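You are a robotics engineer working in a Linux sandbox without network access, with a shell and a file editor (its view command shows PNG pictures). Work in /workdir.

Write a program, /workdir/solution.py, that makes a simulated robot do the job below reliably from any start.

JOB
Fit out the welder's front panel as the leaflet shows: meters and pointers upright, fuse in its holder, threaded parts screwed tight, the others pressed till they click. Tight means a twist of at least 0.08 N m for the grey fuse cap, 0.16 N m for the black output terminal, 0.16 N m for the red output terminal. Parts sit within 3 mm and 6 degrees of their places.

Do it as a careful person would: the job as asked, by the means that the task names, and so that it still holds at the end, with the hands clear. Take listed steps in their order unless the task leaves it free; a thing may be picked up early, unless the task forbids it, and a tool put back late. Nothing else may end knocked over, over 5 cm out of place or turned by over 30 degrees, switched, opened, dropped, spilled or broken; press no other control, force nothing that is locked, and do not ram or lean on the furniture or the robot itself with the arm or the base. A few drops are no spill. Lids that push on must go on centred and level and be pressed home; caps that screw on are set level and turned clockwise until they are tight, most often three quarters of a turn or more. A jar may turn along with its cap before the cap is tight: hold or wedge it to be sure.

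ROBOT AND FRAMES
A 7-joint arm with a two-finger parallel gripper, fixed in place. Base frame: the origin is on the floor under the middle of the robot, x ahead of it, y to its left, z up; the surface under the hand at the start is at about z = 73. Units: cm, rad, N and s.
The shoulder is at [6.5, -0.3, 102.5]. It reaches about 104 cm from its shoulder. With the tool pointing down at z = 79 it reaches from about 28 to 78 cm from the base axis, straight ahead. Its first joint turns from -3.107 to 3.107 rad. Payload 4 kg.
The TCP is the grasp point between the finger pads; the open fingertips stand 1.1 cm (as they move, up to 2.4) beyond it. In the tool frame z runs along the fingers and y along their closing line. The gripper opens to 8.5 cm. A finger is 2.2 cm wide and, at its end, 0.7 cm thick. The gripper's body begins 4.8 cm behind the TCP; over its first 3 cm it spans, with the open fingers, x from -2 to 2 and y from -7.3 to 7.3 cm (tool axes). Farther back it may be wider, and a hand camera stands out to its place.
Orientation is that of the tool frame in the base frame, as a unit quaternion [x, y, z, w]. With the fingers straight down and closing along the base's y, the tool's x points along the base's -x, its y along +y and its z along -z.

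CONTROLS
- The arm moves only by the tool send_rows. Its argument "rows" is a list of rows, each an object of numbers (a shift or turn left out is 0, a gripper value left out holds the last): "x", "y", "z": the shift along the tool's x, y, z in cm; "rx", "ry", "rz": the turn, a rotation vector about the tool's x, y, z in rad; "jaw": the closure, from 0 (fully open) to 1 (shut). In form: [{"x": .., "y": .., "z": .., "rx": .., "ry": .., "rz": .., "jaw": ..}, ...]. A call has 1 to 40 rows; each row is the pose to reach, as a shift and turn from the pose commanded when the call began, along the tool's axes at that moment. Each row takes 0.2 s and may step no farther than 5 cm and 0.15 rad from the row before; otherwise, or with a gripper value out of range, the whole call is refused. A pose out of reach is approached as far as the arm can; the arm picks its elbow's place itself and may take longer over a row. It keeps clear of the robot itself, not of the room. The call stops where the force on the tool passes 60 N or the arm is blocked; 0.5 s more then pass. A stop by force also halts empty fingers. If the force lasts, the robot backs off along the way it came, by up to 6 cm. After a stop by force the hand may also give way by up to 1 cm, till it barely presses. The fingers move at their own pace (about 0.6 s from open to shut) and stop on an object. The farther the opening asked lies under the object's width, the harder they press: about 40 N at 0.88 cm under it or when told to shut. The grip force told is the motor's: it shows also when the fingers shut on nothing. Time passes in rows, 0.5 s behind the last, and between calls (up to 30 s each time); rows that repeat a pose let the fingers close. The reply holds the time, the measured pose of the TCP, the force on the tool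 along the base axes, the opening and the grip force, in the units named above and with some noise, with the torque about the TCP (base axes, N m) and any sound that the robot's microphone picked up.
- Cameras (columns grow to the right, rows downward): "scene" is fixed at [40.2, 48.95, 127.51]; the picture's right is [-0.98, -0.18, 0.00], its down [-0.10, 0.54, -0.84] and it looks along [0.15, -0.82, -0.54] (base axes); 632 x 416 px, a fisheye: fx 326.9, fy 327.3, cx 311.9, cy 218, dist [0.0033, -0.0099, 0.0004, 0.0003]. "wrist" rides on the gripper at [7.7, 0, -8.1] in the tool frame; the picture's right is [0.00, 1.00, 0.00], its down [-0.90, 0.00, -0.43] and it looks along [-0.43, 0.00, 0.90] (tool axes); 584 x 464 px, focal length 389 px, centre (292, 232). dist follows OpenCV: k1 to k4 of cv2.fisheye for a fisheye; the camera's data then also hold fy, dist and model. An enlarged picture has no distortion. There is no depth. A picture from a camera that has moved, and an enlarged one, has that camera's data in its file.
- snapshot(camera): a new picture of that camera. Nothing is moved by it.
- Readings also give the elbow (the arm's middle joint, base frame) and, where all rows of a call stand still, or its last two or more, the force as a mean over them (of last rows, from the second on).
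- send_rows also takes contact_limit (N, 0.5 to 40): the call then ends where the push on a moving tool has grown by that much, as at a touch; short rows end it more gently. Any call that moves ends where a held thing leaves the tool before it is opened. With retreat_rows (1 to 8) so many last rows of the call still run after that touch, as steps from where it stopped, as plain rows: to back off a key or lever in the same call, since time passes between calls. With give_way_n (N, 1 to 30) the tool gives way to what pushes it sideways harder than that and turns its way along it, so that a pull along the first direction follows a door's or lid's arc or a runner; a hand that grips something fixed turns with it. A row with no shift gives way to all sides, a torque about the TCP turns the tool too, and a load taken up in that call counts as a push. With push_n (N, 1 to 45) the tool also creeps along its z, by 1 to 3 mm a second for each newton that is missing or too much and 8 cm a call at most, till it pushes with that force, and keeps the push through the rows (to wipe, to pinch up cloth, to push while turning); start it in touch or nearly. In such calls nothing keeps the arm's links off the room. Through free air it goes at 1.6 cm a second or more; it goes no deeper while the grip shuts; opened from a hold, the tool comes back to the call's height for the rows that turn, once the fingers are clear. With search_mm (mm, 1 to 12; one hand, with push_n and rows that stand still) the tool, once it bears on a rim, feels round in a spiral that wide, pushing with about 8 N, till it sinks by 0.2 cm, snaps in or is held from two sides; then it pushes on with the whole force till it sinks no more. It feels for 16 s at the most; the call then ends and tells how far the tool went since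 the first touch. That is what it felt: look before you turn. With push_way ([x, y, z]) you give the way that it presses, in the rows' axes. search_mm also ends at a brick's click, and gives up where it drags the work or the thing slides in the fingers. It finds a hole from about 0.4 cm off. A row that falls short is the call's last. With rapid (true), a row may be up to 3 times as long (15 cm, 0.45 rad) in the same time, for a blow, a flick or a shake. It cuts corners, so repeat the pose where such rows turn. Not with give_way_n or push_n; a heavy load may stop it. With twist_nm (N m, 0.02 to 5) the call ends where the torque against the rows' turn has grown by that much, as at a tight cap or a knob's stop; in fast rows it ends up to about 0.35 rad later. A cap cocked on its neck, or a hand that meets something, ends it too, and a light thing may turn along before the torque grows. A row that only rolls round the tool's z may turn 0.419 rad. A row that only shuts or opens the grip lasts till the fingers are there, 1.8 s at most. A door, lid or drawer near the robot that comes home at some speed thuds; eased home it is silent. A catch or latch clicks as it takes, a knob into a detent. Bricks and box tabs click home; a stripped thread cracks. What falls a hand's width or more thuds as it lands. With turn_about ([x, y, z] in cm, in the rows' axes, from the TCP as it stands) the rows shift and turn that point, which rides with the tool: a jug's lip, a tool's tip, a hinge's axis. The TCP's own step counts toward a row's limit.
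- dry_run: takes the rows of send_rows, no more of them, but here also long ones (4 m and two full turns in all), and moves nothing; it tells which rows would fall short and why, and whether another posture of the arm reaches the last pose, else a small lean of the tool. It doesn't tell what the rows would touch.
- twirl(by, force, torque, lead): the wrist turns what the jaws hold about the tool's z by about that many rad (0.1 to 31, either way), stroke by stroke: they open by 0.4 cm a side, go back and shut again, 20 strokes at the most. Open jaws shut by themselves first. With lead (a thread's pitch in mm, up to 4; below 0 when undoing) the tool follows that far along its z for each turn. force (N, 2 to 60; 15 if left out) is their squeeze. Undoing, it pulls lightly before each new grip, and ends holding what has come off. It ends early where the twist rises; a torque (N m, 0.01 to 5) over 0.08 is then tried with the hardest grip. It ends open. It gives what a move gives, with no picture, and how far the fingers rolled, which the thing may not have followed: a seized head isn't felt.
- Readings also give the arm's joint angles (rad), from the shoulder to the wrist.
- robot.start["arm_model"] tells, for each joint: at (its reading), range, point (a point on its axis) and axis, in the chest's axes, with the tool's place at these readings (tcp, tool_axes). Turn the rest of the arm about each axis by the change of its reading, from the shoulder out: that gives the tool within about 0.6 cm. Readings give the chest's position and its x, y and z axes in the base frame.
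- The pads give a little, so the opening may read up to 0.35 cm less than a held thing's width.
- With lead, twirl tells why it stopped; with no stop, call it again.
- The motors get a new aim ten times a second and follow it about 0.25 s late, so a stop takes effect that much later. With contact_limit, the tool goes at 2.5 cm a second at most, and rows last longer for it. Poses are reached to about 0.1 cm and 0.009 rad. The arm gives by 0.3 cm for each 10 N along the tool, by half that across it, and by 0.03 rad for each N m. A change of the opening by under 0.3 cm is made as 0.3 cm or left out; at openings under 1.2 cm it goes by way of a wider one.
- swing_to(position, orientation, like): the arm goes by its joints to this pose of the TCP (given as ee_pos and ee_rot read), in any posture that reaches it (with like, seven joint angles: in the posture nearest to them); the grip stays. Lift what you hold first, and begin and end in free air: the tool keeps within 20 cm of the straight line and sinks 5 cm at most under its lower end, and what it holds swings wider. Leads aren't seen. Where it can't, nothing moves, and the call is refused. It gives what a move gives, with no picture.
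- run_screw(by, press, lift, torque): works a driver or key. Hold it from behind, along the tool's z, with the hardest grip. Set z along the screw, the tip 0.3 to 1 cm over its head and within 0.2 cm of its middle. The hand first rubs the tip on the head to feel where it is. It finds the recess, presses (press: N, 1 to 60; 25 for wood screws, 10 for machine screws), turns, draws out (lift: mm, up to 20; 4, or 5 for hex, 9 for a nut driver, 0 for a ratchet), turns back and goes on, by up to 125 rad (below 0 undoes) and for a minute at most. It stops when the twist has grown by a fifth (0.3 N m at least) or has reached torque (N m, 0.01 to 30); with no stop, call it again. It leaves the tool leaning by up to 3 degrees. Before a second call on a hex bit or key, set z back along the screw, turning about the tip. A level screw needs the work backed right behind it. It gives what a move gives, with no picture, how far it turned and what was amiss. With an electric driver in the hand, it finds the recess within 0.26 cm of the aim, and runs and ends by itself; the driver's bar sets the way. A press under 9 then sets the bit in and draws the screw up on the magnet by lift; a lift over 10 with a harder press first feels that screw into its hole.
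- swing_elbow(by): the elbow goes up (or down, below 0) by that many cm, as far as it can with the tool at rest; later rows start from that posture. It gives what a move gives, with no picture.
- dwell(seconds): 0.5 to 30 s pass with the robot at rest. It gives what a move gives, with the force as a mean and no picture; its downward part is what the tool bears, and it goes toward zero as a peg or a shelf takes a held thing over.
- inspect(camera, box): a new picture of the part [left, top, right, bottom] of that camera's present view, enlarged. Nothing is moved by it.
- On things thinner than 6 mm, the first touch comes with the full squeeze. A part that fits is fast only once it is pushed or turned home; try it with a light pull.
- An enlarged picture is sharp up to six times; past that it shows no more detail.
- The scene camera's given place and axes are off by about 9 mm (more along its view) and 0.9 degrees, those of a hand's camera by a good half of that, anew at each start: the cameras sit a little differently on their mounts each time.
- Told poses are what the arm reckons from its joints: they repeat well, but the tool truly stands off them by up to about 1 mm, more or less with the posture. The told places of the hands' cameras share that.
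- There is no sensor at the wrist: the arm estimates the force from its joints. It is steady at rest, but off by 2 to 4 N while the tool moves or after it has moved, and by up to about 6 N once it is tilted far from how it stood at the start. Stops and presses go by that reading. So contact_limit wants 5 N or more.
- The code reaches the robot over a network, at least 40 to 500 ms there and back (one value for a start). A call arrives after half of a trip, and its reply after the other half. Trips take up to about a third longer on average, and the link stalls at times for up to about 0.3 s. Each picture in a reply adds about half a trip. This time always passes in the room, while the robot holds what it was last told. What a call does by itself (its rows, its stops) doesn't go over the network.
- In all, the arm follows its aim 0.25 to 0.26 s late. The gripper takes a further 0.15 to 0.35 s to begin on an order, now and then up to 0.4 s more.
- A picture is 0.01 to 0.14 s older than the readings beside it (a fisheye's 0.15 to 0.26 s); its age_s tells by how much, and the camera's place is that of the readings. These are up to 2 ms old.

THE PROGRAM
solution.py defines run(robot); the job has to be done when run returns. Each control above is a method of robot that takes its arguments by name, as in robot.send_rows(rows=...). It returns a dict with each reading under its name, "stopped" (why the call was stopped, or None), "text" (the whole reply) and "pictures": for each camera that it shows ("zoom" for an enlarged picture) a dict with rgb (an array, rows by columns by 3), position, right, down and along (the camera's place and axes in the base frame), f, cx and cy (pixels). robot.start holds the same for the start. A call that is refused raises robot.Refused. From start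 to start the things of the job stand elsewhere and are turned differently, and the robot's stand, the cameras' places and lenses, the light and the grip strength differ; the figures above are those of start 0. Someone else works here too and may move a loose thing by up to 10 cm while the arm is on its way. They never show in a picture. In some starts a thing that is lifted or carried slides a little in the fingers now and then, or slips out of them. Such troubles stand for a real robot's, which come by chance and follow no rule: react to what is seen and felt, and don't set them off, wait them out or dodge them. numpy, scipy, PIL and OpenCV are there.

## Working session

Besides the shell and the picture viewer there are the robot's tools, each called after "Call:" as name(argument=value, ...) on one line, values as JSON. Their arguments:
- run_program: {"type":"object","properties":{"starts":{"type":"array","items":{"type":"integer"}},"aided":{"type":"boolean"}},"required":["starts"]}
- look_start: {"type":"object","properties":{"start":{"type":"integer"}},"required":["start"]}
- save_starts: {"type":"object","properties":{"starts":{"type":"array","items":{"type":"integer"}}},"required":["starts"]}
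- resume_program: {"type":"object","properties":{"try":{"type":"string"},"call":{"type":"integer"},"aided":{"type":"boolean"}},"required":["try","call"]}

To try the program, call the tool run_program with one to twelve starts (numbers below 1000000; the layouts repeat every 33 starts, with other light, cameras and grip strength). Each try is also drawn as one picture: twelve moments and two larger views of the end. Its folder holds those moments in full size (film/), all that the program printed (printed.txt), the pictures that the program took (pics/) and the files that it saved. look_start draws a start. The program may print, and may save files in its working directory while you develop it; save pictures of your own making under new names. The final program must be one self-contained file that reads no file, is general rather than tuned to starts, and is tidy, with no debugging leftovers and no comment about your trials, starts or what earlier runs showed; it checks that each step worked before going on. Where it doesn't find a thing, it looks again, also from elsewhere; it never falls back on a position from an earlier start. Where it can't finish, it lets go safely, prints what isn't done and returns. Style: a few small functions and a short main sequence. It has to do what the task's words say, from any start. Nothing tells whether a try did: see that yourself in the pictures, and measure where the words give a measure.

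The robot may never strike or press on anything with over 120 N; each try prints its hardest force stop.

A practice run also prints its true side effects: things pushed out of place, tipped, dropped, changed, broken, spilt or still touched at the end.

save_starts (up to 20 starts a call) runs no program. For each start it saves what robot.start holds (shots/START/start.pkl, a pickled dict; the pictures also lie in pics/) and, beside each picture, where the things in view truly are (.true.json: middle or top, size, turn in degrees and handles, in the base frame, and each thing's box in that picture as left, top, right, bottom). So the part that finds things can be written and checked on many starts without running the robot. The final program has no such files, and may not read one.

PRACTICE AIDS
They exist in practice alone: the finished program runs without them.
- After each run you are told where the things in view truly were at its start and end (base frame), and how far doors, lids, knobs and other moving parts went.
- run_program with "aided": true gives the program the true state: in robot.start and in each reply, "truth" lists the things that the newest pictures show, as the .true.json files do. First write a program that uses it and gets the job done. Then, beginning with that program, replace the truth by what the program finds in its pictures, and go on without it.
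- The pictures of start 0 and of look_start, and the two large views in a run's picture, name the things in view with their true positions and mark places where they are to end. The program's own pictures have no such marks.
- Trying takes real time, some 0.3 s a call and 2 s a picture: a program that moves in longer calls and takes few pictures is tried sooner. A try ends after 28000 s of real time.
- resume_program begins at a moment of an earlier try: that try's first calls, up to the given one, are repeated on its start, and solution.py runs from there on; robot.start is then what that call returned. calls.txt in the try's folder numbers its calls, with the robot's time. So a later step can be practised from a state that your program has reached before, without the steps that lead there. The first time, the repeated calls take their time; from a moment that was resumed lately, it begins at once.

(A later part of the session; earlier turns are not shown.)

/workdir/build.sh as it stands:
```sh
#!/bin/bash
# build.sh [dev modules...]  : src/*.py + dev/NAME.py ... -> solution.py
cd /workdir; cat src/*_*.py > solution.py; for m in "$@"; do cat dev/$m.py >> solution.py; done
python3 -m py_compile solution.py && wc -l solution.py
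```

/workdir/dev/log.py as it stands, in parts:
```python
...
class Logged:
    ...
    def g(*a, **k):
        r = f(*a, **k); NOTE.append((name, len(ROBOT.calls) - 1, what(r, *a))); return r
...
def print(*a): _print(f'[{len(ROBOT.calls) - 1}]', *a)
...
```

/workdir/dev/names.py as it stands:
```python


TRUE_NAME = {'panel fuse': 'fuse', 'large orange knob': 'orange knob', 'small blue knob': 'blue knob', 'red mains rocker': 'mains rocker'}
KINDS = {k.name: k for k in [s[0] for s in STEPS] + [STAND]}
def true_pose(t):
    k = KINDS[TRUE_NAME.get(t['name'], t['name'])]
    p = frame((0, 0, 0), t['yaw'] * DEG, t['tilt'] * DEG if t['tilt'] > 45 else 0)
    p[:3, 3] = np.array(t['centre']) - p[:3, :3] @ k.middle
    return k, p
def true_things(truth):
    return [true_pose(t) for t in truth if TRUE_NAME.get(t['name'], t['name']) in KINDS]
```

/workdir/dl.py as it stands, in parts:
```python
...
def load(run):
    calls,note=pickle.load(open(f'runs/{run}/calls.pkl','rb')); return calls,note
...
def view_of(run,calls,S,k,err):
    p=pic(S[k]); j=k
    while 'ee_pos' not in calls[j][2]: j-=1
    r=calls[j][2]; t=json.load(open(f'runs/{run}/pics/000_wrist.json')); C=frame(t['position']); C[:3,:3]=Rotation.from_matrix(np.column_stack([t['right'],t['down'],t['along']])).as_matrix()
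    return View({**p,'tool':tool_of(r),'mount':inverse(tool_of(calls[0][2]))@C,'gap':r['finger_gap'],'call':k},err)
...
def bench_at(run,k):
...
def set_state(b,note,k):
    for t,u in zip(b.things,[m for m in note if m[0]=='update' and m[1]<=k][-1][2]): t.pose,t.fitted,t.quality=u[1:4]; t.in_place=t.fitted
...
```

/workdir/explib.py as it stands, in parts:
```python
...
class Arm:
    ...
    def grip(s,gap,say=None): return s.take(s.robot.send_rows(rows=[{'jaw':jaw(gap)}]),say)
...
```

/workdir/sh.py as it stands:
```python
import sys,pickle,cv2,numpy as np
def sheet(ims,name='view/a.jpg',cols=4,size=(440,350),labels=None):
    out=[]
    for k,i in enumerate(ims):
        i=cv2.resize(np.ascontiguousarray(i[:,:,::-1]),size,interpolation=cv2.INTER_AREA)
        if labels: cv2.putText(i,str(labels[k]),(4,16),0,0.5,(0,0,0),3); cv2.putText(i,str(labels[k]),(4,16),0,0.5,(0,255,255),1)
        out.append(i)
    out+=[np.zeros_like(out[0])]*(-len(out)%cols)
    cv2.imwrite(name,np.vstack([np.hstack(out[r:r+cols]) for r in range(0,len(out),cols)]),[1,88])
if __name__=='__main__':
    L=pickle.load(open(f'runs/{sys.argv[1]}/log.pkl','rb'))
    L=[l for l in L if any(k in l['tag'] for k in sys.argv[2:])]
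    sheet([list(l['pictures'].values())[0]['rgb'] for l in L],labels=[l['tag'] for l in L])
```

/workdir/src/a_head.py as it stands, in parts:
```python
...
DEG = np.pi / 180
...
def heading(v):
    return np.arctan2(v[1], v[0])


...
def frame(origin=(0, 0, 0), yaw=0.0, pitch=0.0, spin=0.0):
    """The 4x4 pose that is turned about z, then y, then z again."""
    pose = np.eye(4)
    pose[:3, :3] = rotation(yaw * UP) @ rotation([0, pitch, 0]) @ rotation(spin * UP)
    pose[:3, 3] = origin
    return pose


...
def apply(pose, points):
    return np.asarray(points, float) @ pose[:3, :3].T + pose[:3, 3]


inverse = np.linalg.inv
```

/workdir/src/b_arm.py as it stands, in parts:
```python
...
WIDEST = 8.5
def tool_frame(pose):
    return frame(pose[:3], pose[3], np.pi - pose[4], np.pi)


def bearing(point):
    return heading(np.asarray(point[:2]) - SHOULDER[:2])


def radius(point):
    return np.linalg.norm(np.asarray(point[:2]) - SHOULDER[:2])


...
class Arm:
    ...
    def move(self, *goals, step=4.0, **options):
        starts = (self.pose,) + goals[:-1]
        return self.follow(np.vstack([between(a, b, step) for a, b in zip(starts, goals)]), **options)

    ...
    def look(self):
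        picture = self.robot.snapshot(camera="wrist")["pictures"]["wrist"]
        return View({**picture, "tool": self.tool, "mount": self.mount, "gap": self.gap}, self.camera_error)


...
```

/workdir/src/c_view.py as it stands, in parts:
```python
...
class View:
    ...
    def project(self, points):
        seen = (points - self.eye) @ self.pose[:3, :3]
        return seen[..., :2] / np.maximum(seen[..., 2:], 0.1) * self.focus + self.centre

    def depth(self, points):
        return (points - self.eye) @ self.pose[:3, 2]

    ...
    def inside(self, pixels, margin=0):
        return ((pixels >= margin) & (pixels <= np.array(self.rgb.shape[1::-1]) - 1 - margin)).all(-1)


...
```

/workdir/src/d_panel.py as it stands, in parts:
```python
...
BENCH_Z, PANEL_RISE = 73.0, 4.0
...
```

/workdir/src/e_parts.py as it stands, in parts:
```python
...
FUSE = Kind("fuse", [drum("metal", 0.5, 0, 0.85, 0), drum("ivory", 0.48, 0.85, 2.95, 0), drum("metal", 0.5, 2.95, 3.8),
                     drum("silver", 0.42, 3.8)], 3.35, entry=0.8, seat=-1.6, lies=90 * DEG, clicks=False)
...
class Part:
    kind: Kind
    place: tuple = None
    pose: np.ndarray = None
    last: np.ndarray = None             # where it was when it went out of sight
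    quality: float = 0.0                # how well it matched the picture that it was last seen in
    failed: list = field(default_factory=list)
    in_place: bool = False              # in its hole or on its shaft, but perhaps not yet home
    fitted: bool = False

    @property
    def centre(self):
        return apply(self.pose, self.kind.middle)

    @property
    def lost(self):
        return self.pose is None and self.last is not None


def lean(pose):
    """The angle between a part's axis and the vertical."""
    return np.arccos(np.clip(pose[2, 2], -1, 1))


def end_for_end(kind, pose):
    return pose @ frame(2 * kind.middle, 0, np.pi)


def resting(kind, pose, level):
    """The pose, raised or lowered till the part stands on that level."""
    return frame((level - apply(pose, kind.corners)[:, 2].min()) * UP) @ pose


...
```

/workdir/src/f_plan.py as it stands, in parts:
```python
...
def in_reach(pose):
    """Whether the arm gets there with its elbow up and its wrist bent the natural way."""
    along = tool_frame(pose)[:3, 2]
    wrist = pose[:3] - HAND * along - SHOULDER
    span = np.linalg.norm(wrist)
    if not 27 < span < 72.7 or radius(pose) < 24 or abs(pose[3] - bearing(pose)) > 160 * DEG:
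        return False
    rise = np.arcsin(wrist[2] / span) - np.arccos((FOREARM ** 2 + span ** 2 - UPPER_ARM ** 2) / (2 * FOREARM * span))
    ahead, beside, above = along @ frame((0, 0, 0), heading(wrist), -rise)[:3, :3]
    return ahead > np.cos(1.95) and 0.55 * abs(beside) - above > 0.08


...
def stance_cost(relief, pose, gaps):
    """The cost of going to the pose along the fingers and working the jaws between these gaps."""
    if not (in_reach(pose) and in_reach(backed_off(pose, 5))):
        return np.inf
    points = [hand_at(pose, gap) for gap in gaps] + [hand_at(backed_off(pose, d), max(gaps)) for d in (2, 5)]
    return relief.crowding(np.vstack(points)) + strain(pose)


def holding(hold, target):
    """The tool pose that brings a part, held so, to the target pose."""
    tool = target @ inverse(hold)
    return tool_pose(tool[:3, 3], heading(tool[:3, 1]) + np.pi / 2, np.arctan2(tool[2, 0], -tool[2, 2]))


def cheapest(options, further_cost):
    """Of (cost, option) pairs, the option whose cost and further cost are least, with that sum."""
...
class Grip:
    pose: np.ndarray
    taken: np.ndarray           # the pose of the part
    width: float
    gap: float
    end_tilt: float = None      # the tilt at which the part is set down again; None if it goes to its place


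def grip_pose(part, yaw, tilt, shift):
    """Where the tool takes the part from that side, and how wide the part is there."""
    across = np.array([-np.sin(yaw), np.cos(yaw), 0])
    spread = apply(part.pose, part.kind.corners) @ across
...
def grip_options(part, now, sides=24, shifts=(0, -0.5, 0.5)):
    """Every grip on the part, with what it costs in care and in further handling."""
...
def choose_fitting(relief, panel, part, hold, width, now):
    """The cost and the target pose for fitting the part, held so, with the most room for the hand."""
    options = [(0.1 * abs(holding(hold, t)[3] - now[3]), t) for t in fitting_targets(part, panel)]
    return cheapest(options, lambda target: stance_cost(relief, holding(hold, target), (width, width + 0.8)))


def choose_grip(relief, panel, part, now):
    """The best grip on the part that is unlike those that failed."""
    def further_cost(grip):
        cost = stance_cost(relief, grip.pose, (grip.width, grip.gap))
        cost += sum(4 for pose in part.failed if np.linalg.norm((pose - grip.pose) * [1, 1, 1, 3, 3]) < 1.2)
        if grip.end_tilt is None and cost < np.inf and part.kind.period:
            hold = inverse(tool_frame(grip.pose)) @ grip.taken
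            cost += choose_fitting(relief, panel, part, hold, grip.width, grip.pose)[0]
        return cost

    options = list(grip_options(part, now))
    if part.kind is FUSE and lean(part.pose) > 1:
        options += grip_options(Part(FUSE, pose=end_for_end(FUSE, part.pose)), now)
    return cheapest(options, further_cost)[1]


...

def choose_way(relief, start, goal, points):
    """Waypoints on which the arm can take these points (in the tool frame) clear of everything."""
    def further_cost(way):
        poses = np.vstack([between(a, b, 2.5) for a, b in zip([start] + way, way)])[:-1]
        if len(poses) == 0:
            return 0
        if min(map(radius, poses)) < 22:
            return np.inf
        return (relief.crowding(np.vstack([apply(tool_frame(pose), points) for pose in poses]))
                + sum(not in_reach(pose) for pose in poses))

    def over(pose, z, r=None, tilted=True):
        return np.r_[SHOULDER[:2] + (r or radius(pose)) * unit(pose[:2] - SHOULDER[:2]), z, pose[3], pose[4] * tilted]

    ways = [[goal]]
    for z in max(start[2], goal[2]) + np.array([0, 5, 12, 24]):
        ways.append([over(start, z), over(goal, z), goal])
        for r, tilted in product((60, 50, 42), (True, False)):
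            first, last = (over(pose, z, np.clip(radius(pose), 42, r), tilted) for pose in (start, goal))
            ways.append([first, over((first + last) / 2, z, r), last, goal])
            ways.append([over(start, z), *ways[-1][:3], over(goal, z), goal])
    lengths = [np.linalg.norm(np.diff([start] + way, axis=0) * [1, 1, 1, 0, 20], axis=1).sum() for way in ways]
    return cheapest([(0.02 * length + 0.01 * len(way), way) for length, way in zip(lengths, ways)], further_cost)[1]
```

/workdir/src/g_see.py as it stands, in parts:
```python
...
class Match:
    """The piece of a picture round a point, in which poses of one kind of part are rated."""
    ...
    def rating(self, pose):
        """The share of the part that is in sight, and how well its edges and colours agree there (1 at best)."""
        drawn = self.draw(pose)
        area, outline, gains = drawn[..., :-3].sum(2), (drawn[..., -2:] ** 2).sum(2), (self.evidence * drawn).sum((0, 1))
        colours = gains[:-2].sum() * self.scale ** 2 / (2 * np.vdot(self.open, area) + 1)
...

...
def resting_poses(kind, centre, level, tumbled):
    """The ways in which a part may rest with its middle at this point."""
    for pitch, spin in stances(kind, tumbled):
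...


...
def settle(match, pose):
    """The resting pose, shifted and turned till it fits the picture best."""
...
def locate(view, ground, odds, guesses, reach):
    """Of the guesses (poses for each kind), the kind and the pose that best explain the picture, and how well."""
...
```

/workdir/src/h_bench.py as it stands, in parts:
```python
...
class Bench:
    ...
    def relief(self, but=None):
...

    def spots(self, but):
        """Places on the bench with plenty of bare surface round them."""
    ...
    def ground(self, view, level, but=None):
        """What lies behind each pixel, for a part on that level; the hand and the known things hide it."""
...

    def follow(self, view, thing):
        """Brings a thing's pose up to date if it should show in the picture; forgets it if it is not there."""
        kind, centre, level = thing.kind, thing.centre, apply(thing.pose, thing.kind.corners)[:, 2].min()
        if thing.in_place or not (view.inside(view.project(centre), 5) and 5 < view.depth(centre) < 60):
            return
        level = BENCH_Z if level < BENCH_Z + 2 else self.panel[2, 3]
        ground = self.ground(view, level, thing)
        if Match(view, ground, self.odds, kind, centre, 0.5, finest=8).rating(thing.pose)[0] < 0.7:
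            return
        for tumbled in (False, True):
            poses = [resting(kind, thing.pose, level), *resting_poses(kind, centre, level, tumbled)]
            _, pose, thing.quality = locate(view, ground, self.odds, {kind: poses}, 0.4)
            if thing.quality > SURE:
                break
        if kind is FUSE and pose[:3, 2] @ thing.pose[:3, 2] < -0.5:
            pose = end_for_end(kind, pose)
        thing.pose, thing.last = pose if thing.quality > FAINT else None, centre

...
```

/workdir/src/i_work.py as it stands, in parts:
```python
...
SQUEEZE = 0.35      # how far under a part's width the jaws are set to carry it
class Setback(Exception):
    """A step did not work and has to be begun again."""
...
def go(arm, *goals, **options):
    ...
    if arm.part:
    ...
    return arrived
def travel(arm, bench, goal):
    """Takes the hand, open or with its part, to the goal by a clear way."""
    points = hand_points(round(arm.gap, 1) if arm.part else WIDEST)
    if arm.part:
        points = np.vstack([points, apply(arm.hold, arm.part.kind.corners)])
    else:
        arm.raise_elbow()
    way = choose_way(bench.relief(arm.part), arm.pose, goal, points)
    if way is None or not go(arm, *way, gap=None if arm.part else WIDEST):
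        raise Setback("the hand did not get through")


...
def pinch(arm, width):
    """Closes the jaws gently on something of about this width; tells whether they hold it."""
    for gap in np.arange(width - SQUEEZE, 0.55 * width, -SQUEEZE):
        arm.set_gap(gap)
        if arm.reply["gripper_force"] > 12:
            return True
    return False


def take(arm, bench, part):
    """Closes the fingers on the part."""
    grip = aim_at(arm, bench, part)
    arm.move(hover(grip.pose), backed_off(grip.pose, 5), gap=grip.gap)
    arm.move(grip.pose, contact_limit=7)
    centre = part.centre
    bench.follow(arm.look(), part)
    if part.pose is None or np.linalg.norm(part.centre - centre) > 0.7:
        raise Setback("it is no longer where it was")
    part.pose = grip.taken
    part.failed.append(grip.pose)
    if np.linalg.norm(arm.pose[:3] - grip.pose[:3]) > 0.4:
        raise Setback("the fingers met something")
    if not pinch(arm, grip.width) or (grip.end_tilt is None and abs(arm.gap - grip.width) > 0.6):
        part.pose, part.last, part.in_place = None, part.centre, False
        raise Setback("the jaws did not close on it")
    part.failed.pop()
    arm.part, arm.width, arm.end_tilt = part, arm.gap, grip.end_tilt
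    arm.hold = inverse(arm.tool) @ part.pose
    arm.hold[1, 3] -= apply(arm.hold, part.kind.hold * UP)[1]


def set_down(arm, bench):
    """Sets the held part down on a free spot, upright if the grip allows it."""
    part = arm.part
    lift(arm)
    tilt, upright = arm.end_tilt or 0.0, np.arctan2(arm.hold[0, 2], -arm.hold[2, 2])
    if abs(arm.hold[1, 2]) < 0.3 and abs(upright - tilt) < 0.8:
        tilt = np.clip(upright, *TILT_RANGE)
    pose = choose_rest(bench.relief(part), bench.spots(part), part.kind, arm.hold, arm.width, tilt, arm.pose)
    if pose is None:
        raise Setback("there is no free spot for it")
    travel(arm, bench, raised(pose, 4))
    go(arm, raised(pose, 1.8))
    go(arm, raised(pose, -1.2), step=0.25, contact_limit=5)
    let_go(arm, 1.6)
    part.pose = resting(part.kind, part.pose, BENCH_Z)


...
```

View /workdir/view/a.jpg

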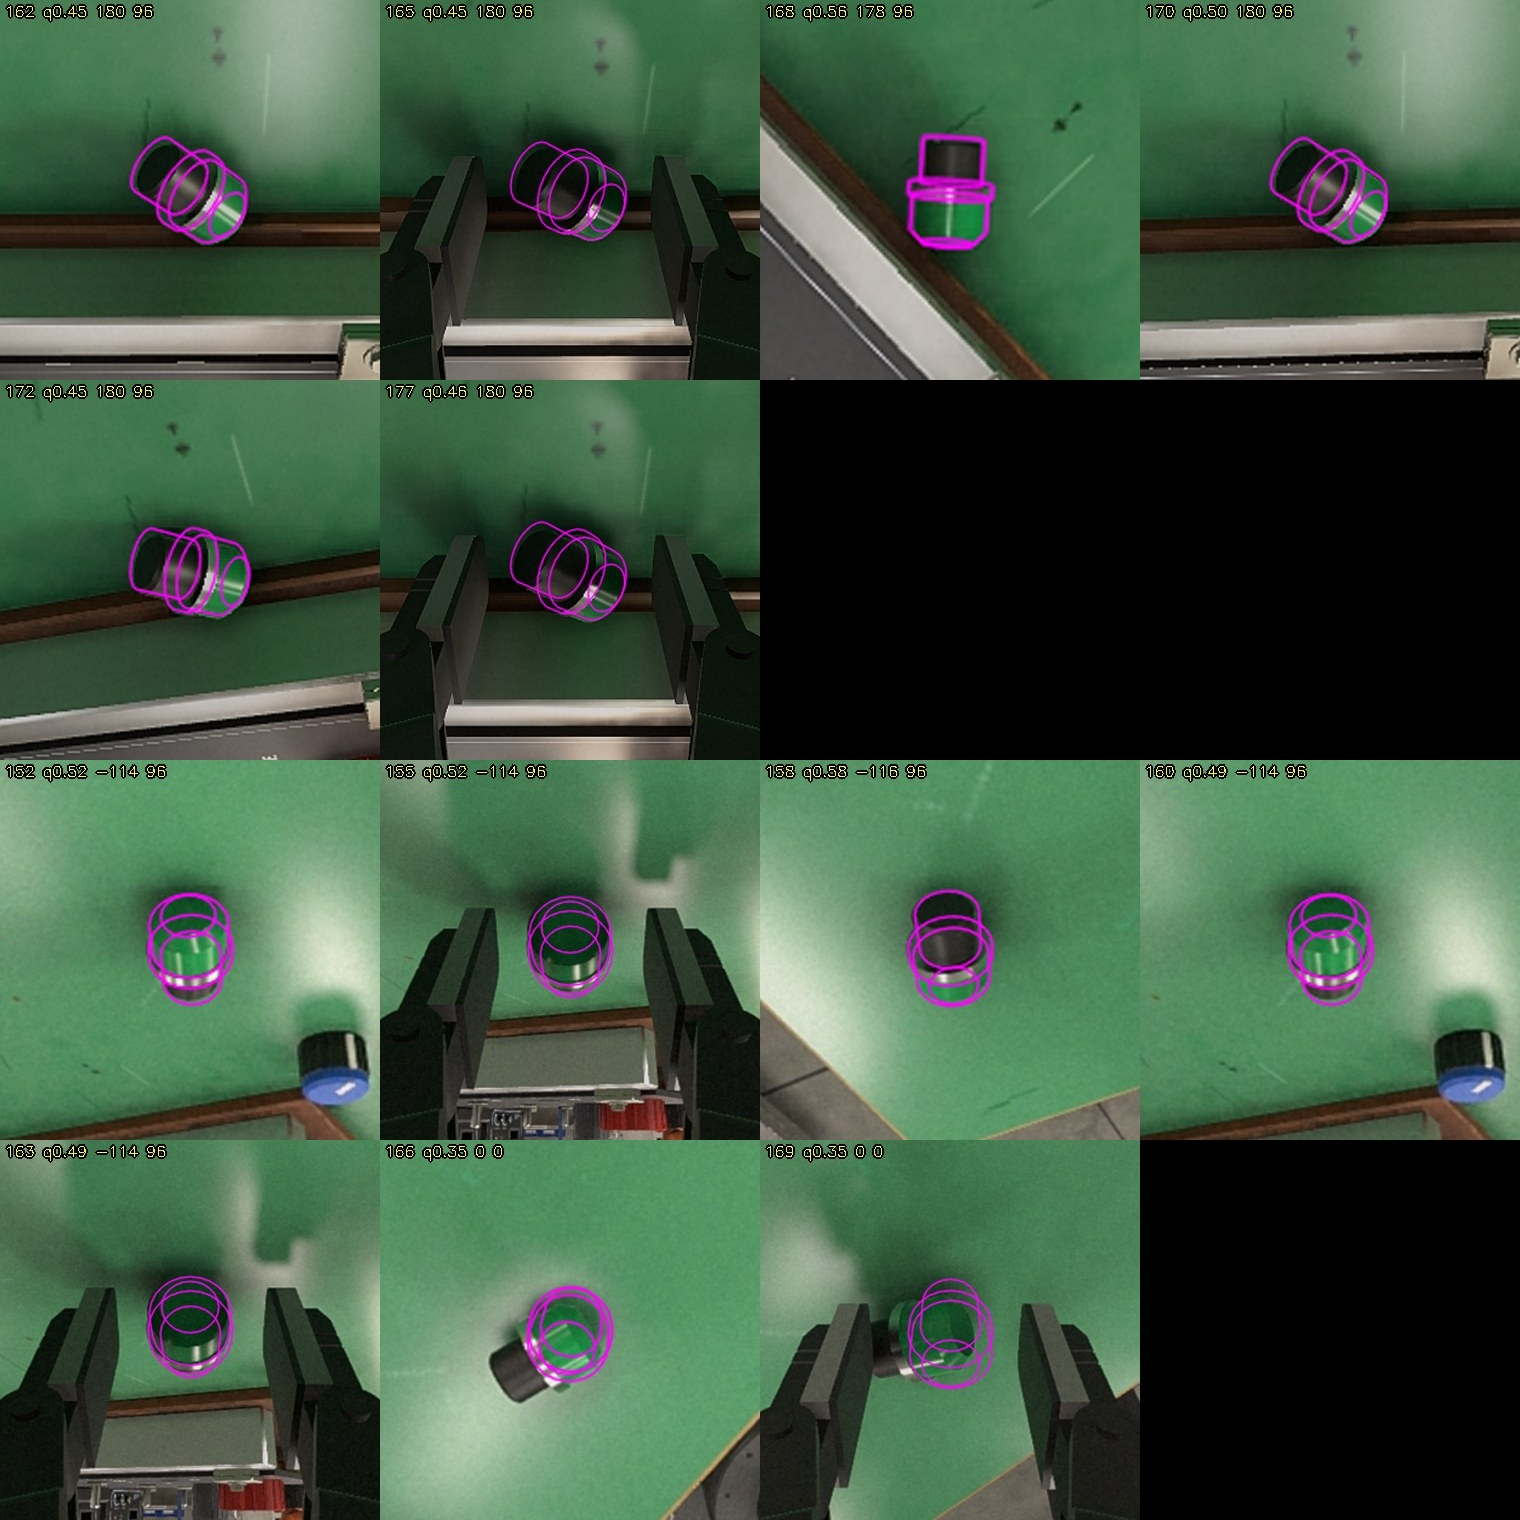

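```bash
cd /workdir && export OMP_NUM_THREADS=1 && python - <<'E'
import pickle
s=pickle.load(open('shots/0/start.pkl','rb'))
print([j['range'] for j in s['arm_model']['joints']] if 'joints' in s['arm_model'] else s['arm_model'])
E
cat > t21.py <<'E'
"grip-pose looks: rating at the planned pose and at displaced ones"
from dl import *
rng=np.random.default_rng(0); R={}
for run in sys.argv[1:]:
    b,calls,note,S,err=bench_at(run,40)
    for k in S:
        if not calls[k][3].endswith('look<take'): continue
        set_state(b,note,k); name,pose,g=[m for m in note if m[0]=='choose_grip' and m[1]<=k][-1][2]
        part=[t for t in b.things if t.kind.name==name and not t.fitted][0]; part.pose=g['taken']; v=view_of(run,calls,S,k,err)
        tr=[apply(p,kd.middle) for kd,p in true_things(calls[k-1][2].get('truth',[])) if kd is part.kind]
        d=min([np.linalg.norm(c-part.centre) for c in tr]+[9])
        def rate(pose):
            m=Match(v,b.ground(v,73,part),b.odds,part.kind,apply(pose,part.kind.middle),.7); p=settle(m,pose); sh,q=m.rating(p)
            return q if np.linalg.norm(p[:3,3]-pose[:3,3])<.7 else -1
        fs=[]
        for r in (1,1.5,2.5,4):
            a=heading(v.tool[:3,0])+rng.choice([0,np.pi])+rng.normal(0,.3); fs.append(rate(frame([r*np.cos(a),r*np.sin(a),0])@part.pose))
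        R.setdefault(name,[]).append((d,rate(part.pose),*fs))
for n,r in R.items():
    r=np.array(r); ok=r[:,0]<.5
    print(f'{n:22} true',np.sort(r[ok,1]).round(2)[:6],'moved',r[~ok,:2].round(2).tolist(),'false max',r[ok,2:].max(0).round(2),'med',np.median(r[ok,2:],0).round(2))
E
python t21.py 014_start3 014_start7 016_start22 016_start29
```

```text
{'at': [1.08647, 0.44174, -0.00611, 1.47358, 0.00262, 1.22592, 2.04971], 'range': [[-3.05433, 3.05433], [-2.19911, 2.19911], [-3.05433, 3.05433], [0.03491, 2.53073], [-3.05433, 3.05433], [-2.04204, 2.04204], [-3.05433, 3.05433]], 'point': [[6.0, 0.0, -12.84], [6.48, -0.25, 0.0], [11.23, 7.41, 19.02], [14.85, 15.66, 38.04], [23.31, 33.38, 31.0], [27.88, 42.24, 27.43], [27.86, 42.26, 10.68]], 'axis': [[0.0, 0.0, 1.0], [-0.885, 0.4657, 0.0], [-0.1991, -0.3783, -0.904], [-0.8875, 0.4607, 0.0026], [-0.4329, -0.8358, 0.3376], [-0.8879, 0.46, 0.0001], [-0.0001, -0.0004, 1.0]], 'slides': [False, False, False, False, False, False, False], 'tcp': [27.86, 42.26, -3.52], 'tool_axes': [[-1.0, -0.001, -0.0001], [-0.001, 1.0, 0.0004], [0.0001, 0.0004, -1.0]]}
fuse                   true [0.31 0.51 0.53 0.6 ] moved [[9.0, 0.55]] false max [ 0.23  0.16  0.01 -0.11] med [ 0.06  0.01 -0.13 -0.16]
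grey fuse cap          true [0.52 0.66 0.69 0.72 0.76] moved [] false max [-1.    0.13  0.06  0.  ] med [-1.   -1.   -0.05 -1.  ]
black output terminal  true [0.48 0.65 0.66 0.68 0.68] moved [] false max [ 0.2  -0.03  0.01 -0.1 ] med [ 0.08 -1.   -0.11 -0.17]
red output terminal    true [0.75 0.75 0.75 0.78] moved [[7.71, -0.24]] false max [ 0.11  0.22 -0.01 -0.15] med [-1.    0.18 -1.   -0.59]
square ammeter         true [0.55 0.56 0.63 0.63 0.75] moved [] false max [0.48 0.45 0.15 0.17] med [ 0.44  0.23 -1.   -0.12]
round voltmeter        true [0.49 0.62 0.66 0.67 0.72 0.72] moved [] false max [0.25 0.09 0.15 0.07] med [ 0.2 -1.  -1.  -1. ]
green pilot light      true [0.27 0.27 0.28 0.28 0.28 0.28] moved [[1.2, 0.21], [1.2, 0.16]] false max [0.28 0.21 0.14 0.37] med [ 0.11  0.07 -0.06 -0.03]
yellow pilot light     true [0.55 0.59 0.65] moved [] false max [ 0.32  0.12 -0.18 -0.18] med [ 0.28  0.09 -0.25 -0.19]
red pilot light        true [0.5  0.62] moved [] false max [ 0.27  0.23  0.08 -0.18] med [ 0.13  0.04 -0.07 -0.2 ]
remote receptacle      true [0.63 0.75] moved [] false max [ 0.26 -1.   -0.1  -0.19] med [-0.37 -1.   -0.13 -0.19]
mains rocker           true [0.67 0.7  0.71 0.71 0.72 0.72] moved [] false max [ 0.43  0.2   0.04 -0.04] med [ 0.21 -0.53 -0.1  -0.2 ]
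```

```bash
cd /workdir && cat > ed.py <<'E'
def sub(f,a,b):
    f=[x for x in __import__('glob').glob('src/*_*.py') if x[4]==f][0] if len(f)==1 else f
    s=open(f).read(); assert s.count(a)==1,(f,a,s.count(a)); open(f,'w').write(s.replace(a,b))
def block(f,a,b,new):
    "replace from marker a up to (not including) marker b"
    f=[x for x in __import__('glob').glob('src/*_*.py') if x[4]==f][0]
    s=open(f).read(); assert s.count(a)==1,(a,s.count(a)); i=s.index(a); j=s.index(b,i+1) if b else len(s); open(f,'w').write(s[:i]+new+s[j:])
E
python - <<'E'
from ed import *
sub('f',"> 160 * DEG","> 168 * DEG")
block('f','def choose_grip','def choose_way','''def grip_cost(relief, panel, part, grip):
    """The cost of room and reach for a grip, at the part and, if it goes there, at its place."""
    cost = stance_cost(relief, grip.pose, (grip.width, grip.gap))
    if grip.end_tilt is None and cost < np.inf and part.kind.period:
        hold = inverse(tool_frame(grip.pose)) @ grip.taken
        cost += choose_fitting(relief, panel, part, hold, grip.width, grip.pose)[0]
    return cost


def failed_before(part, grip):
    return sum(np.linalg.norm((pose - grip.pose) * [1, 1, 1, 3, 3]) < 1.2 for pose in part.failed)


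def choose_grip(relief, panel, part, now):
    """The best grip on the part that is unlike those that failed, and does not just move it about."""
    options = list(grip_options(part, now))
    if part.kind is FUSE and lean(part.pose) > 1:
        options += grip_options(Part(FUSE, pose=end_for_end(FUSE, part.pose)), now)
    options = [(cost + 2 * part.moves * grip.only_moves, grip) for cost, grip in options]
    return cheapest(options, lambda grip: grip_cost(relief, panel, part, grip) + 4 * failed_before(part, grip))[1]


def choose_rest(relief, panel, spots, arm, tilt):
    """The tool pose at which the held part is best set down: on a free spot, with room for its next grip."""
    kind = arm.part.kind

    def further_cost(pose):
        cost = stance_cost(relief, pose, (arm.width, min(arm.width + 1.6, WIDEST)))
        part = Part(kind, arm.part.place, tool_frame(pose) @ arm.hold)
        grips = grip_options(part, pose, 4, [0]) if cost < np.inf else []
        return cost + 5 * all(grip.only_moves or grip_cost(relief, panel, part, grip) > 2 for _, grip in grips)

    options = []
    for spot, turn in product(spots, np.arange(-120, 121, 30) * DEG):
        held = tool_frame([0, 0, 0, bearing(spot) + turn, tilt]) @ arm.hold
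        pose = holding(arm.hold, resting(kind, frame(spot - apply(held, kind.middle)) @ held, BENCH_Z))
        options.append((0.04 * np.linalg.norm(spot[:2] - arm.pose[:2]) + 0.03 * abs(radius(spot) - 52), pose))
    return cheapest(options, further_cost)[1]


''')
sub('f','''None if it goes to its place
''','''None if it goes to its place

    @property
    def only_moves(self):
        return self.end_tilt == self.pose[4]
''')
sub('e','''    failed: list = field(default_factory=list)
''','''    failed: list = field(default_factory=list)      # tool poses of the grips that did not work
    moves: int = 0                      # how often it was taken only to be put elsewhere
''')
sub('i',"choose_rest(bench.relief(part), bench.spots(part), part.kind, arm.hold, arm.width, tilt, arm.pose)","choose_rest(bench.relief(part), bench.panel, bench.spots(part), arm, tilt)")
sub('i','''    centre = part.centre
    bench.follow(arm.look(), part)
    if part.pose is None or np.linalg.norm(part.centre - centre) > 0.7:
        raise Setback("it is no longer where it was")
    part.pose = grip.taken
    part.failed.append(grip.pose)
''','''    there = part.in_place or failed_before(part, grip) or bench.still_there(arm.look(), part)
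    part.failed.append(grip.pose)
    if not there:
        raise Setback("it is no longer where it was")
''')
sub('i','''    part.failed.pop()
''','''    part.failed.pop()
    part.moves += grip.only_moves
''')
sub('h','''    def follow(self, view, thing):
        """Brings a thing's pose up to date if it should show in the picture; forgets it if it is not there."""
        kind, centre, level = thing.kind, thing.centre, apply(thing.pose, thing.kind.corners)[:, 2].min()
        if thing.in_place or not (view.inside(view.project(centre), 5) and 5 < view.depth(centre) < 60):
            return
        level = BENCH_Z if level < BENCH_Z + 2 else self.panel[2, 3]
''','''    def level(self, thing):
        """The height of what the thing rests on."""
        return BENCH_Z if apply(thing.pose, thing.kind.corners)[:, 2].min() < BENCH_Z + 2 else self.panel[2, 3]

    def still_there(self, view, part):
        """Whether a part shows where it was last seen, and not far worse than it did then."""
        match = Match(view, self.ground(view, self.level(part), part), self.odds, part.kind, part.centre, 0.7)
        pose = settle(match, part.pose)
        return np.linalg.norm(apply(pose, part.kind.middle) - part.centre) < 0.7 and match.rating(pose)[1] > 0.45 * part.quality

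    def follow(self, view, thing):
        """Brings a thing's pose up to date if it should show in the picture; forgets it if it is not there."""
        kind, centre, level = thing.kind, thing.centre, self.level(thing)
        if thing.in_place or not (view.inside(view.project(centre), 5) and 5 < view.depth(centre) < 60):
            return
''')
sub('h','''        for tumbled in (False, True):
            poses = [resting(kind, thing.pose, level), *resting_poses(kind, centre, level, tumbled)]
            _, pose, thing.quality = locate(view, ground, self.odds, {kind: poses}, 0.4)''','''        for tumbled, reach in ((False, 0.4), (True, 1.0)):
            poses = [resting(kind, thing.pose, level), *resting_poses(kind, centre, level, tumbled)]
            _, pose, thing.quality = locate(view, ground, self.odds, {kind: poses}, reach)''')
E
./build.sh log; python tr.py 016_start29 214 232 | cut -c1-150;  python tr.py 016_start29 345 400 | cut -c1-150
```

```text
1414 solution.py
   grip [ 50.55 -20.13  76.86] [30.  0.] 2.2 None
215 take t718 [50.53 -20.17 81.85] y30 t-0 g3.85 Fz-1  T[50.5 -20.0 74.4] -149 0 
216 take t721 [50.45 -20.12 76.77] y30 t-0 g3.85 Fz0  T[50.5 -20.0 74.4] -149 0 
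218 set_gap t724 [50.55 -20.15 76.85] y30 t-0 g2.00 Fz0  T[50.5 -20.1 74.4] -149 0 
219 lift t725 [50.52 -20.12 81.2] y30 t-0 g1.85 Fz-1 stop 2: the held thing left the to T[50.5 -20.1 74.4] -149 0 
220 check_hold t726 [50.54 -20.13 81.18] y30 t-0 g1.89 Fz-1  T[50.5 -20.1 74.4] -149 0 
221 let_go t728 [50.49 -20.12 89.27] y30 t-0 g1.89 Fz-2  T[50.5 -20.1 74.4] -149 0 
222 raise_elbow t729 [50.52 -20.13 89.22] y30 t-0 g1.89 Fz-2  T[50.5 -20.1 74.4] -149 0 
223 search t732 [47.41 -18.71 94.46] y-24 t26 g8.51 Fz-1  T[50.5 -20.1 74.4] -149 0 
   grip [ 50.59 -20.19  76.86] [-30.   0.] 2.2 None
225 raise_elbow t735 [47.39 -18.68 94.35] y-24 t25 g8.51 Fz-0  T[50.5 -20.1 74.4] -149 0 
226 aim_at t737 [50.51 -20.18 84.84] y-30 t-0 g8.51 Fz-0  T[50.5 -20.1 74.4] -149 0 
   grip [ 50.5  -20.23  76.86] [-30.   0.] 2.2 None
228 take t740 [50.46 -20.21 81.84] y-30 t0 g3.77 Fz-1  T[50.5 -20.1 74.4] -149 0 
229 take t742 [50.48 -20.26 76.85] y-30 t0 g3.77 Fz-0  T[50.5 -20.1 74.4] -149 0 
231 set_gap t745 [50.49 -20.25 76.83] y-30 t0 g2.04 Fz-0  T[50.5 -20.2 74.4] -149 2 
232 lift t746 [50.52 -20.25 84.03] y-30 t0 g2.04 Fz-4  T[50.5 -20.2 81.6] -149 2 
346 line_up t981 [59.24 1.14 84.44] y-31 t0 g2.77 Fz-2  T[59.3 1.1 81.7] 1 1 
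347 insert t983 [59.23 1.13 81.56] y-31 t0 g2.77 Fz-2  T[59.3 1.1 78.8] 1 1 
348 set_gap t985 [59.29 1.08 81.54] y-31 t1 g2.77 Fz-3  T[59.4 1.0 78.8] 1 1 
349 press t995 [59.14 1.14 79.68] y-30 t1 g2.77 Fz0 went: [-0.08 -0.03 -0.13] heard: snap stop 2: it sank and bears again o T[59.3 1.1 76.9] 2 0 
350 check_hold t997 [59.14 1.14 79.68] y-30 t1 g2.77 Fz-1  T[59.3 1.1 76.9] 2 0 
351 set_gap t998 [59.14 1.14 79.68] y-30 t1 g3.63 Fz-1  T[59.3 1.1 76.9] 2 0 
352 let_go t1000 [58.99 1.19 87.64] y-30 t1 g3.63 Fz0  T[59.3 1.1 76.9] 2 0 
   grip [47.01 13.65 77.15] [30.  0.] 3.2 0.0
354 aim_at t1004 [47.01 13.65 85.16] y31 t0 g8.51 Fz-2  T[47.0 13.5 74.5] 121 0 
   grip [46.98 13.39 77.15] [31.  0.] 3.2 0.0
356 take t1006 [46.98 13.38 82.1] y31 t-0 g4.85 Fz-0  T[47.0 13.5 74.5] 121 0 
357 take t1009 [47.02 13.4 77.11] y31 t-0 g4.85 Fz0  T[47.0 13.5 74.5] 121 0 
359 set_gap t1012 [47.05 13.4 77.16] y31 t-0 g3.33 Fz1  T[47.1 13.4 74.5] 120 0 
360 lift t1013 [47.03 13.39 84.43] y31 t-0 g3.33 Fz-3  T[47.1 13.5 81.8] 120 0 
361 set_down t1015 [60.59 27.5 81.07] y27 t-0 g3.33 Fz-1  T[60.7 27.5 78.4] 116 1 
362 set_down t1017 [60.57 27.47 79.02] y27 t-0 g3.33 Fz-0  T[60.7 27.5 76.4] 116 1 
363 set_down t1020 [60.61 27.49 77.17] y27 t0 g3.33 Fz0 stop 11: the force on the tool cha T[60.7 27.5 74.5] 116 1 
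364 check_hold t1021 [60.61 27.49 77.17] y27 t0 g3.33 Fz0  T[60.7 27.5 74.5] 116 1 
365 set_gap t1023 [60.61 27.49 77.17] y27 t0 g4.92 Fz-0  T[60.7 27.5 74.5] 116 0 
366 let_go t1025 [60.58 27.49 85.07] y27 t0 g4.92 Fz-2  T[60.7 27.5 74.5] 116 0 
   grip [60.55 27.46 77.16] [27.  0.] 3.2 0.0
367 raise_elbow t1027 [60.58 27.48 85.05] y27 t0 g4.92 Fz-1  T[60.7 27.5 74.5] 116 0 
368 aim_at t1029 [60.53 27.38 85.17] y26 t0 g8.51 Fz-1  T[60.7 27.5 74.5] 116 0 
   grip [60.71 27.45 77.15] [25.  0.] 3.2 0.0
370 take t1032 [60.69 27.46 82.16] y25 t0 g4.85 Fz-3  T[60.7 27.5 74.5] 116 0 
371 take t1035 [60.73 27.45 77.14] y25 t0 g4.85 Fz-1  T[60.7 27.5 74.5] 116 0 
373 set_gap t1037 [60.72 27.43 77.16] y25 t0 g3.33 Fz-1  T[60.7 27.4 74.5] 114 0 
374 lift t1039 [60.69 27.42 84.35] y25 t0 g3.33 Fz-1  T[60.7 27.4 81.7] 114 0 
375 set_down t1040 [60.45 29.95 81.11] y28 t-0 g3.33 Fz-2  T[60.4 29.9 78.5] 118 0 
376 set_down t1041 [60.51 29.97 79.01] y28 t-0 g3.33 Fz-2  T[60.5 30.0 76.4] 118 0 
377 set_down t1044 [60.49 29.94 77.15] y28 t-0 g3.33 Fz-2 stop 11: the force on the tool cha T[60.5 30.0 74.5] 118 0 
378 check_hold t1046 [60.49 29.95 77.15] y28 t-0 g3.33 Fz-2  T[60.5 30.0 74.5] 118 0 
379 set_gap t1047 [60.49 29.94 77.15] y29 t-0 g4.92 Fz-2  T[60.5 30.0 74.5] 118 0 
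380 let_go t1049 [60.49 29.96 85.15] y29 t-0 g4.92 Fz-2  T[60.5 30.0 74.5] 118 0 
   grip [60.49 29.94 77.15] [29.  0.] 3.2 0.0
381 aim_at t1051 [60.49 29.96 85.19] y29 t-0 g8.51 Fz-1  T[60.5 30.0 74.5] 118 0 
   grip [60.5  29.86 77.15] [28.  0.] 3.2 0.0
383 take t1054 [60.51 29.84 82.16] y28 t0 g4.85 Fz-1  T[60.5 30.0 74.5] 118 0 
384 take t1057 [60.53 29.86 77.11] y28 t0 g4.85 Fz-1  T[60.5 30.0 74.5] 118 0 
386 set_gap t1059 [60.54 29.87 77.16] y28 t0 g3.33 Fz-1  T[60.6 29.9 74.5] 119 0 
387 lift t1061 [60.55 29.8 84.38] y28 t0 g3.33 Fz-2  T[60.6 29.8 81.7] 119 0 
388 set_down t1062 [60.49 29.93 81.04] y29 t0 g3.33 Fz-1  T[60.5 30.0 78.4] 119 0 
389 set_down t1064 [60.56 29.99 79.06] y29 t0 g3.33 Fz-0  T[60.6 30.0 76.4] 119 0 
390 set_down t1066 [60.55 30.01 77.17] y29 t0 g3.33 Fz-1 stop 11: the force on the tool cha T[60.6 30.0 74.5] 119 0 
391 check_hold t1068 [60.56 30.02 77.17] y29 t0 g3.33 Fz-1  T[60.6 30.0 74.5] 119 0 
392 set_gap t1070 [60.56 30.02 77.17] y29 t0 g4.92 Fz-1  T[60.6 30.0 74.5] 119 0 
393 let_go t1071 [60.5 30.01 85.15] y29 t0 g4.92 Fz-0  T[60.6 30.0 74.5] 119 0 
   grip [60.53 30.   77.16] [29.  0.] 3.2 0.0
394 aim_at t1073 [60.56 29.99 85.15] y29 t0 g8.51 Fz-0  T[60.6 30.0 74.5] 119 0 
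   grip [60.66 29.93 77.15] [29.  0.] 3.2 0.0
396 take t1075 [60.71 29.87 82.2] y29 t0 g4.85 Fz-1  T[60.6 30.0 74.5] 119 0 
397 take t1078 [60.62 29.89 77.1] y29 t-0 g4.85 Fz-3  T[60.6 30.0 74.5] 119 0 
399 set_gap t1081 [60.63 29.9 77.19] y29 t0 g3.29 Fz-2  T[60.7 30.0 74.5] 119 0 
400 lift t1082 [60.63 29.91 84.36] y29 t0 g3.29 Fz-1  T[60.7 30.0 81.7] 119 0 
```

```bash
cd /workdir && export OMP_NUM_THREADS=1 && cat > t22.py <<'E'
"pinches: asked, read, force, and what followed"
from dl import *
R={}
for run in sys.argv[1:]:
    calls,note=load(run)
    for i,(n,kw,r,tag) in enumerate(calls):
        if 'pinch' in tag:
            ask=(1-kw['rows'][0]['jaw'])*8.5; nx=calls[i+1][2]
            R.setdefault(tag.split('|')[0],[]).append(f"{ask:.2f}/{r['finger_gap']:.2f}/{r['gripper_force']:.0f}/{nx.get('gripper_force',-1):.0f}"+('!' if 'left the' in str(nx.get('stopped')) else ''))
for k,v in R.items(): print(k,' '.join(v[:7]), ' '.join(x for x in v[7:] if '!' in x))
E
python t22.py 014_start3 014_start7 016_start22 016_start29; python t22.py 016_start29 | grep light; python tr.py 016_start22 52 62 | cut -c1-150
```

```text
fuse 0.65/1.03/27/27 0.65/0.99/27/27 0.65/0.99/26/26 0.65/1.04/20/20 0.65/1.04/25/25 
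grey fuse cap 2.15/2.48/17/17 2.15/2.48/17/16 2.15/2.44/19/19 2.15/2.48/18/19 2.15/2.48/17/17 
black output terminal 3.49/3.73/16/17 3.49/3.77/18/18 3.49/3.77/16/16 3.49/3.76/18/18 3.49/3.81/17/17 
red output terminal 3.49/3.75/16/16 3.49/3.79/17/17 3.49/3.80/18/18 3.49/3.81/16/17 
square ammeter 5.20/5.59/20/20 4.40/4.81/21/20 4.40/4.80/21/21 4.40/4.80/20/19 4.40/4.81/17/17 
round voltmeter 4.85/5.20/16/0! 4.85/5.15/17/16 4.85/5.20/17/20 4.85/5.17/16/16 4.85/5.16/18/18 4.85/5.11/17/16 
green pilot light 1.85/2.21/16/16 1.85/2.00/25/0! 1.85/2.16/17/17 1.85/2.16/16/16 1.85/2.12/16/17 1.85/2.16/17/16 1.85/2.16/16/17 1.85/2.00/16/0!
yellow pilot light 2.55/2.85/20/20 1.85/2.18/18/17 1.85/2.00/4/19 1.50/2.00/19/19 
red pilot light 1.85/2.15/17/16 1.85/2.00/3/18 1.50/2.00/18/18 
remote receptacle 2.45/2.74/18/19 2.45/2.77/17/17 
mains rocker 2.85/3.33/18/18 2.85/3.33/18/18 2.85/3.33/18/17 2.85/3.29/17/17 2.85/3.33/18/18 2.85/3.29/17/17 2.85/3.33/17/17 2.85/3.33/18/0!
green pilot light 1.85/2.18/17/17 1.85/2.00/16/0! 1.85/2.04/17/21 
yellow pilot light 2.55/2.85/20/20 1.85/2.18/18/17 1.85/2.00/4/19 1.50/2.00/19/19 
red pilot light 1.85/2.15/17/16 1.85/2.00/3/18 1.50/2.00/18/18 
   grip [85.21 -2.35 75.97] [45. 20.] 2.5 20
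53 take t102 [84.01 -3.56 80.64] y45 t20 g4.08 Fz1  T[85.4 -2.1 74.3] 122 0 
54 take t105 [85.17 -2.34 75.89] y45 t20 g4.08 Fz1  T[85.4 -2.1 74.3] 122 0 
56 set_gap t107 [85.17 -2.35 75.94] y45 t20 g2.44 Fz2  T[85.4 -2.1 74.3] 122 0 
57 lift t108 [85.16 -2.37 83.15] y45 t20 g2.44 Fz1  T[85.4 -2.1 81.5] 122 0 
58 set_down t113 [46.95 33.46 80.03] y39 t20 g2.16 Fz1 stop 17: the held thing left the t T[50.9 45.6 74.7] 120 29 
59 check_hold t114 [46.97 33.5 80.06] y39 t20 g2.20 Fz1  T[50.9 47.2 74.3] 112 0 
60 let_go t115 [44.89 31.75 87.52] y39 t20 g2.20 Fz-0  T[50.9 47.2 74.3] 112 0 
61 search t117 [44.3 31.29 94.33] y39 t25 g8.52 Fz1  T[50.9 47.2 74.3] 112 0 
   grip [51.   47.17 76.4 ] [45.  0.] 2.5 None
```

```bash
cd /workdir && python - <<'E'
from ed import *
sub('i','''        if arm.reply["gripper_force"] > 12:''','''        if arm.reply["gripper_force"] > 12 and arm.gap - gap > 0.6 * SQUEEZE:''')
sub('i','''    if way is None or not go(arm, *way, gap=None if arm.part else WIDEST):''','''    if way is None or not (go(arm, *way, step=2.8) if arm.part else arm.move(*way, gap=WIDEST)):''')
E
./build.sh log
```

```text
1414 solution.py
```

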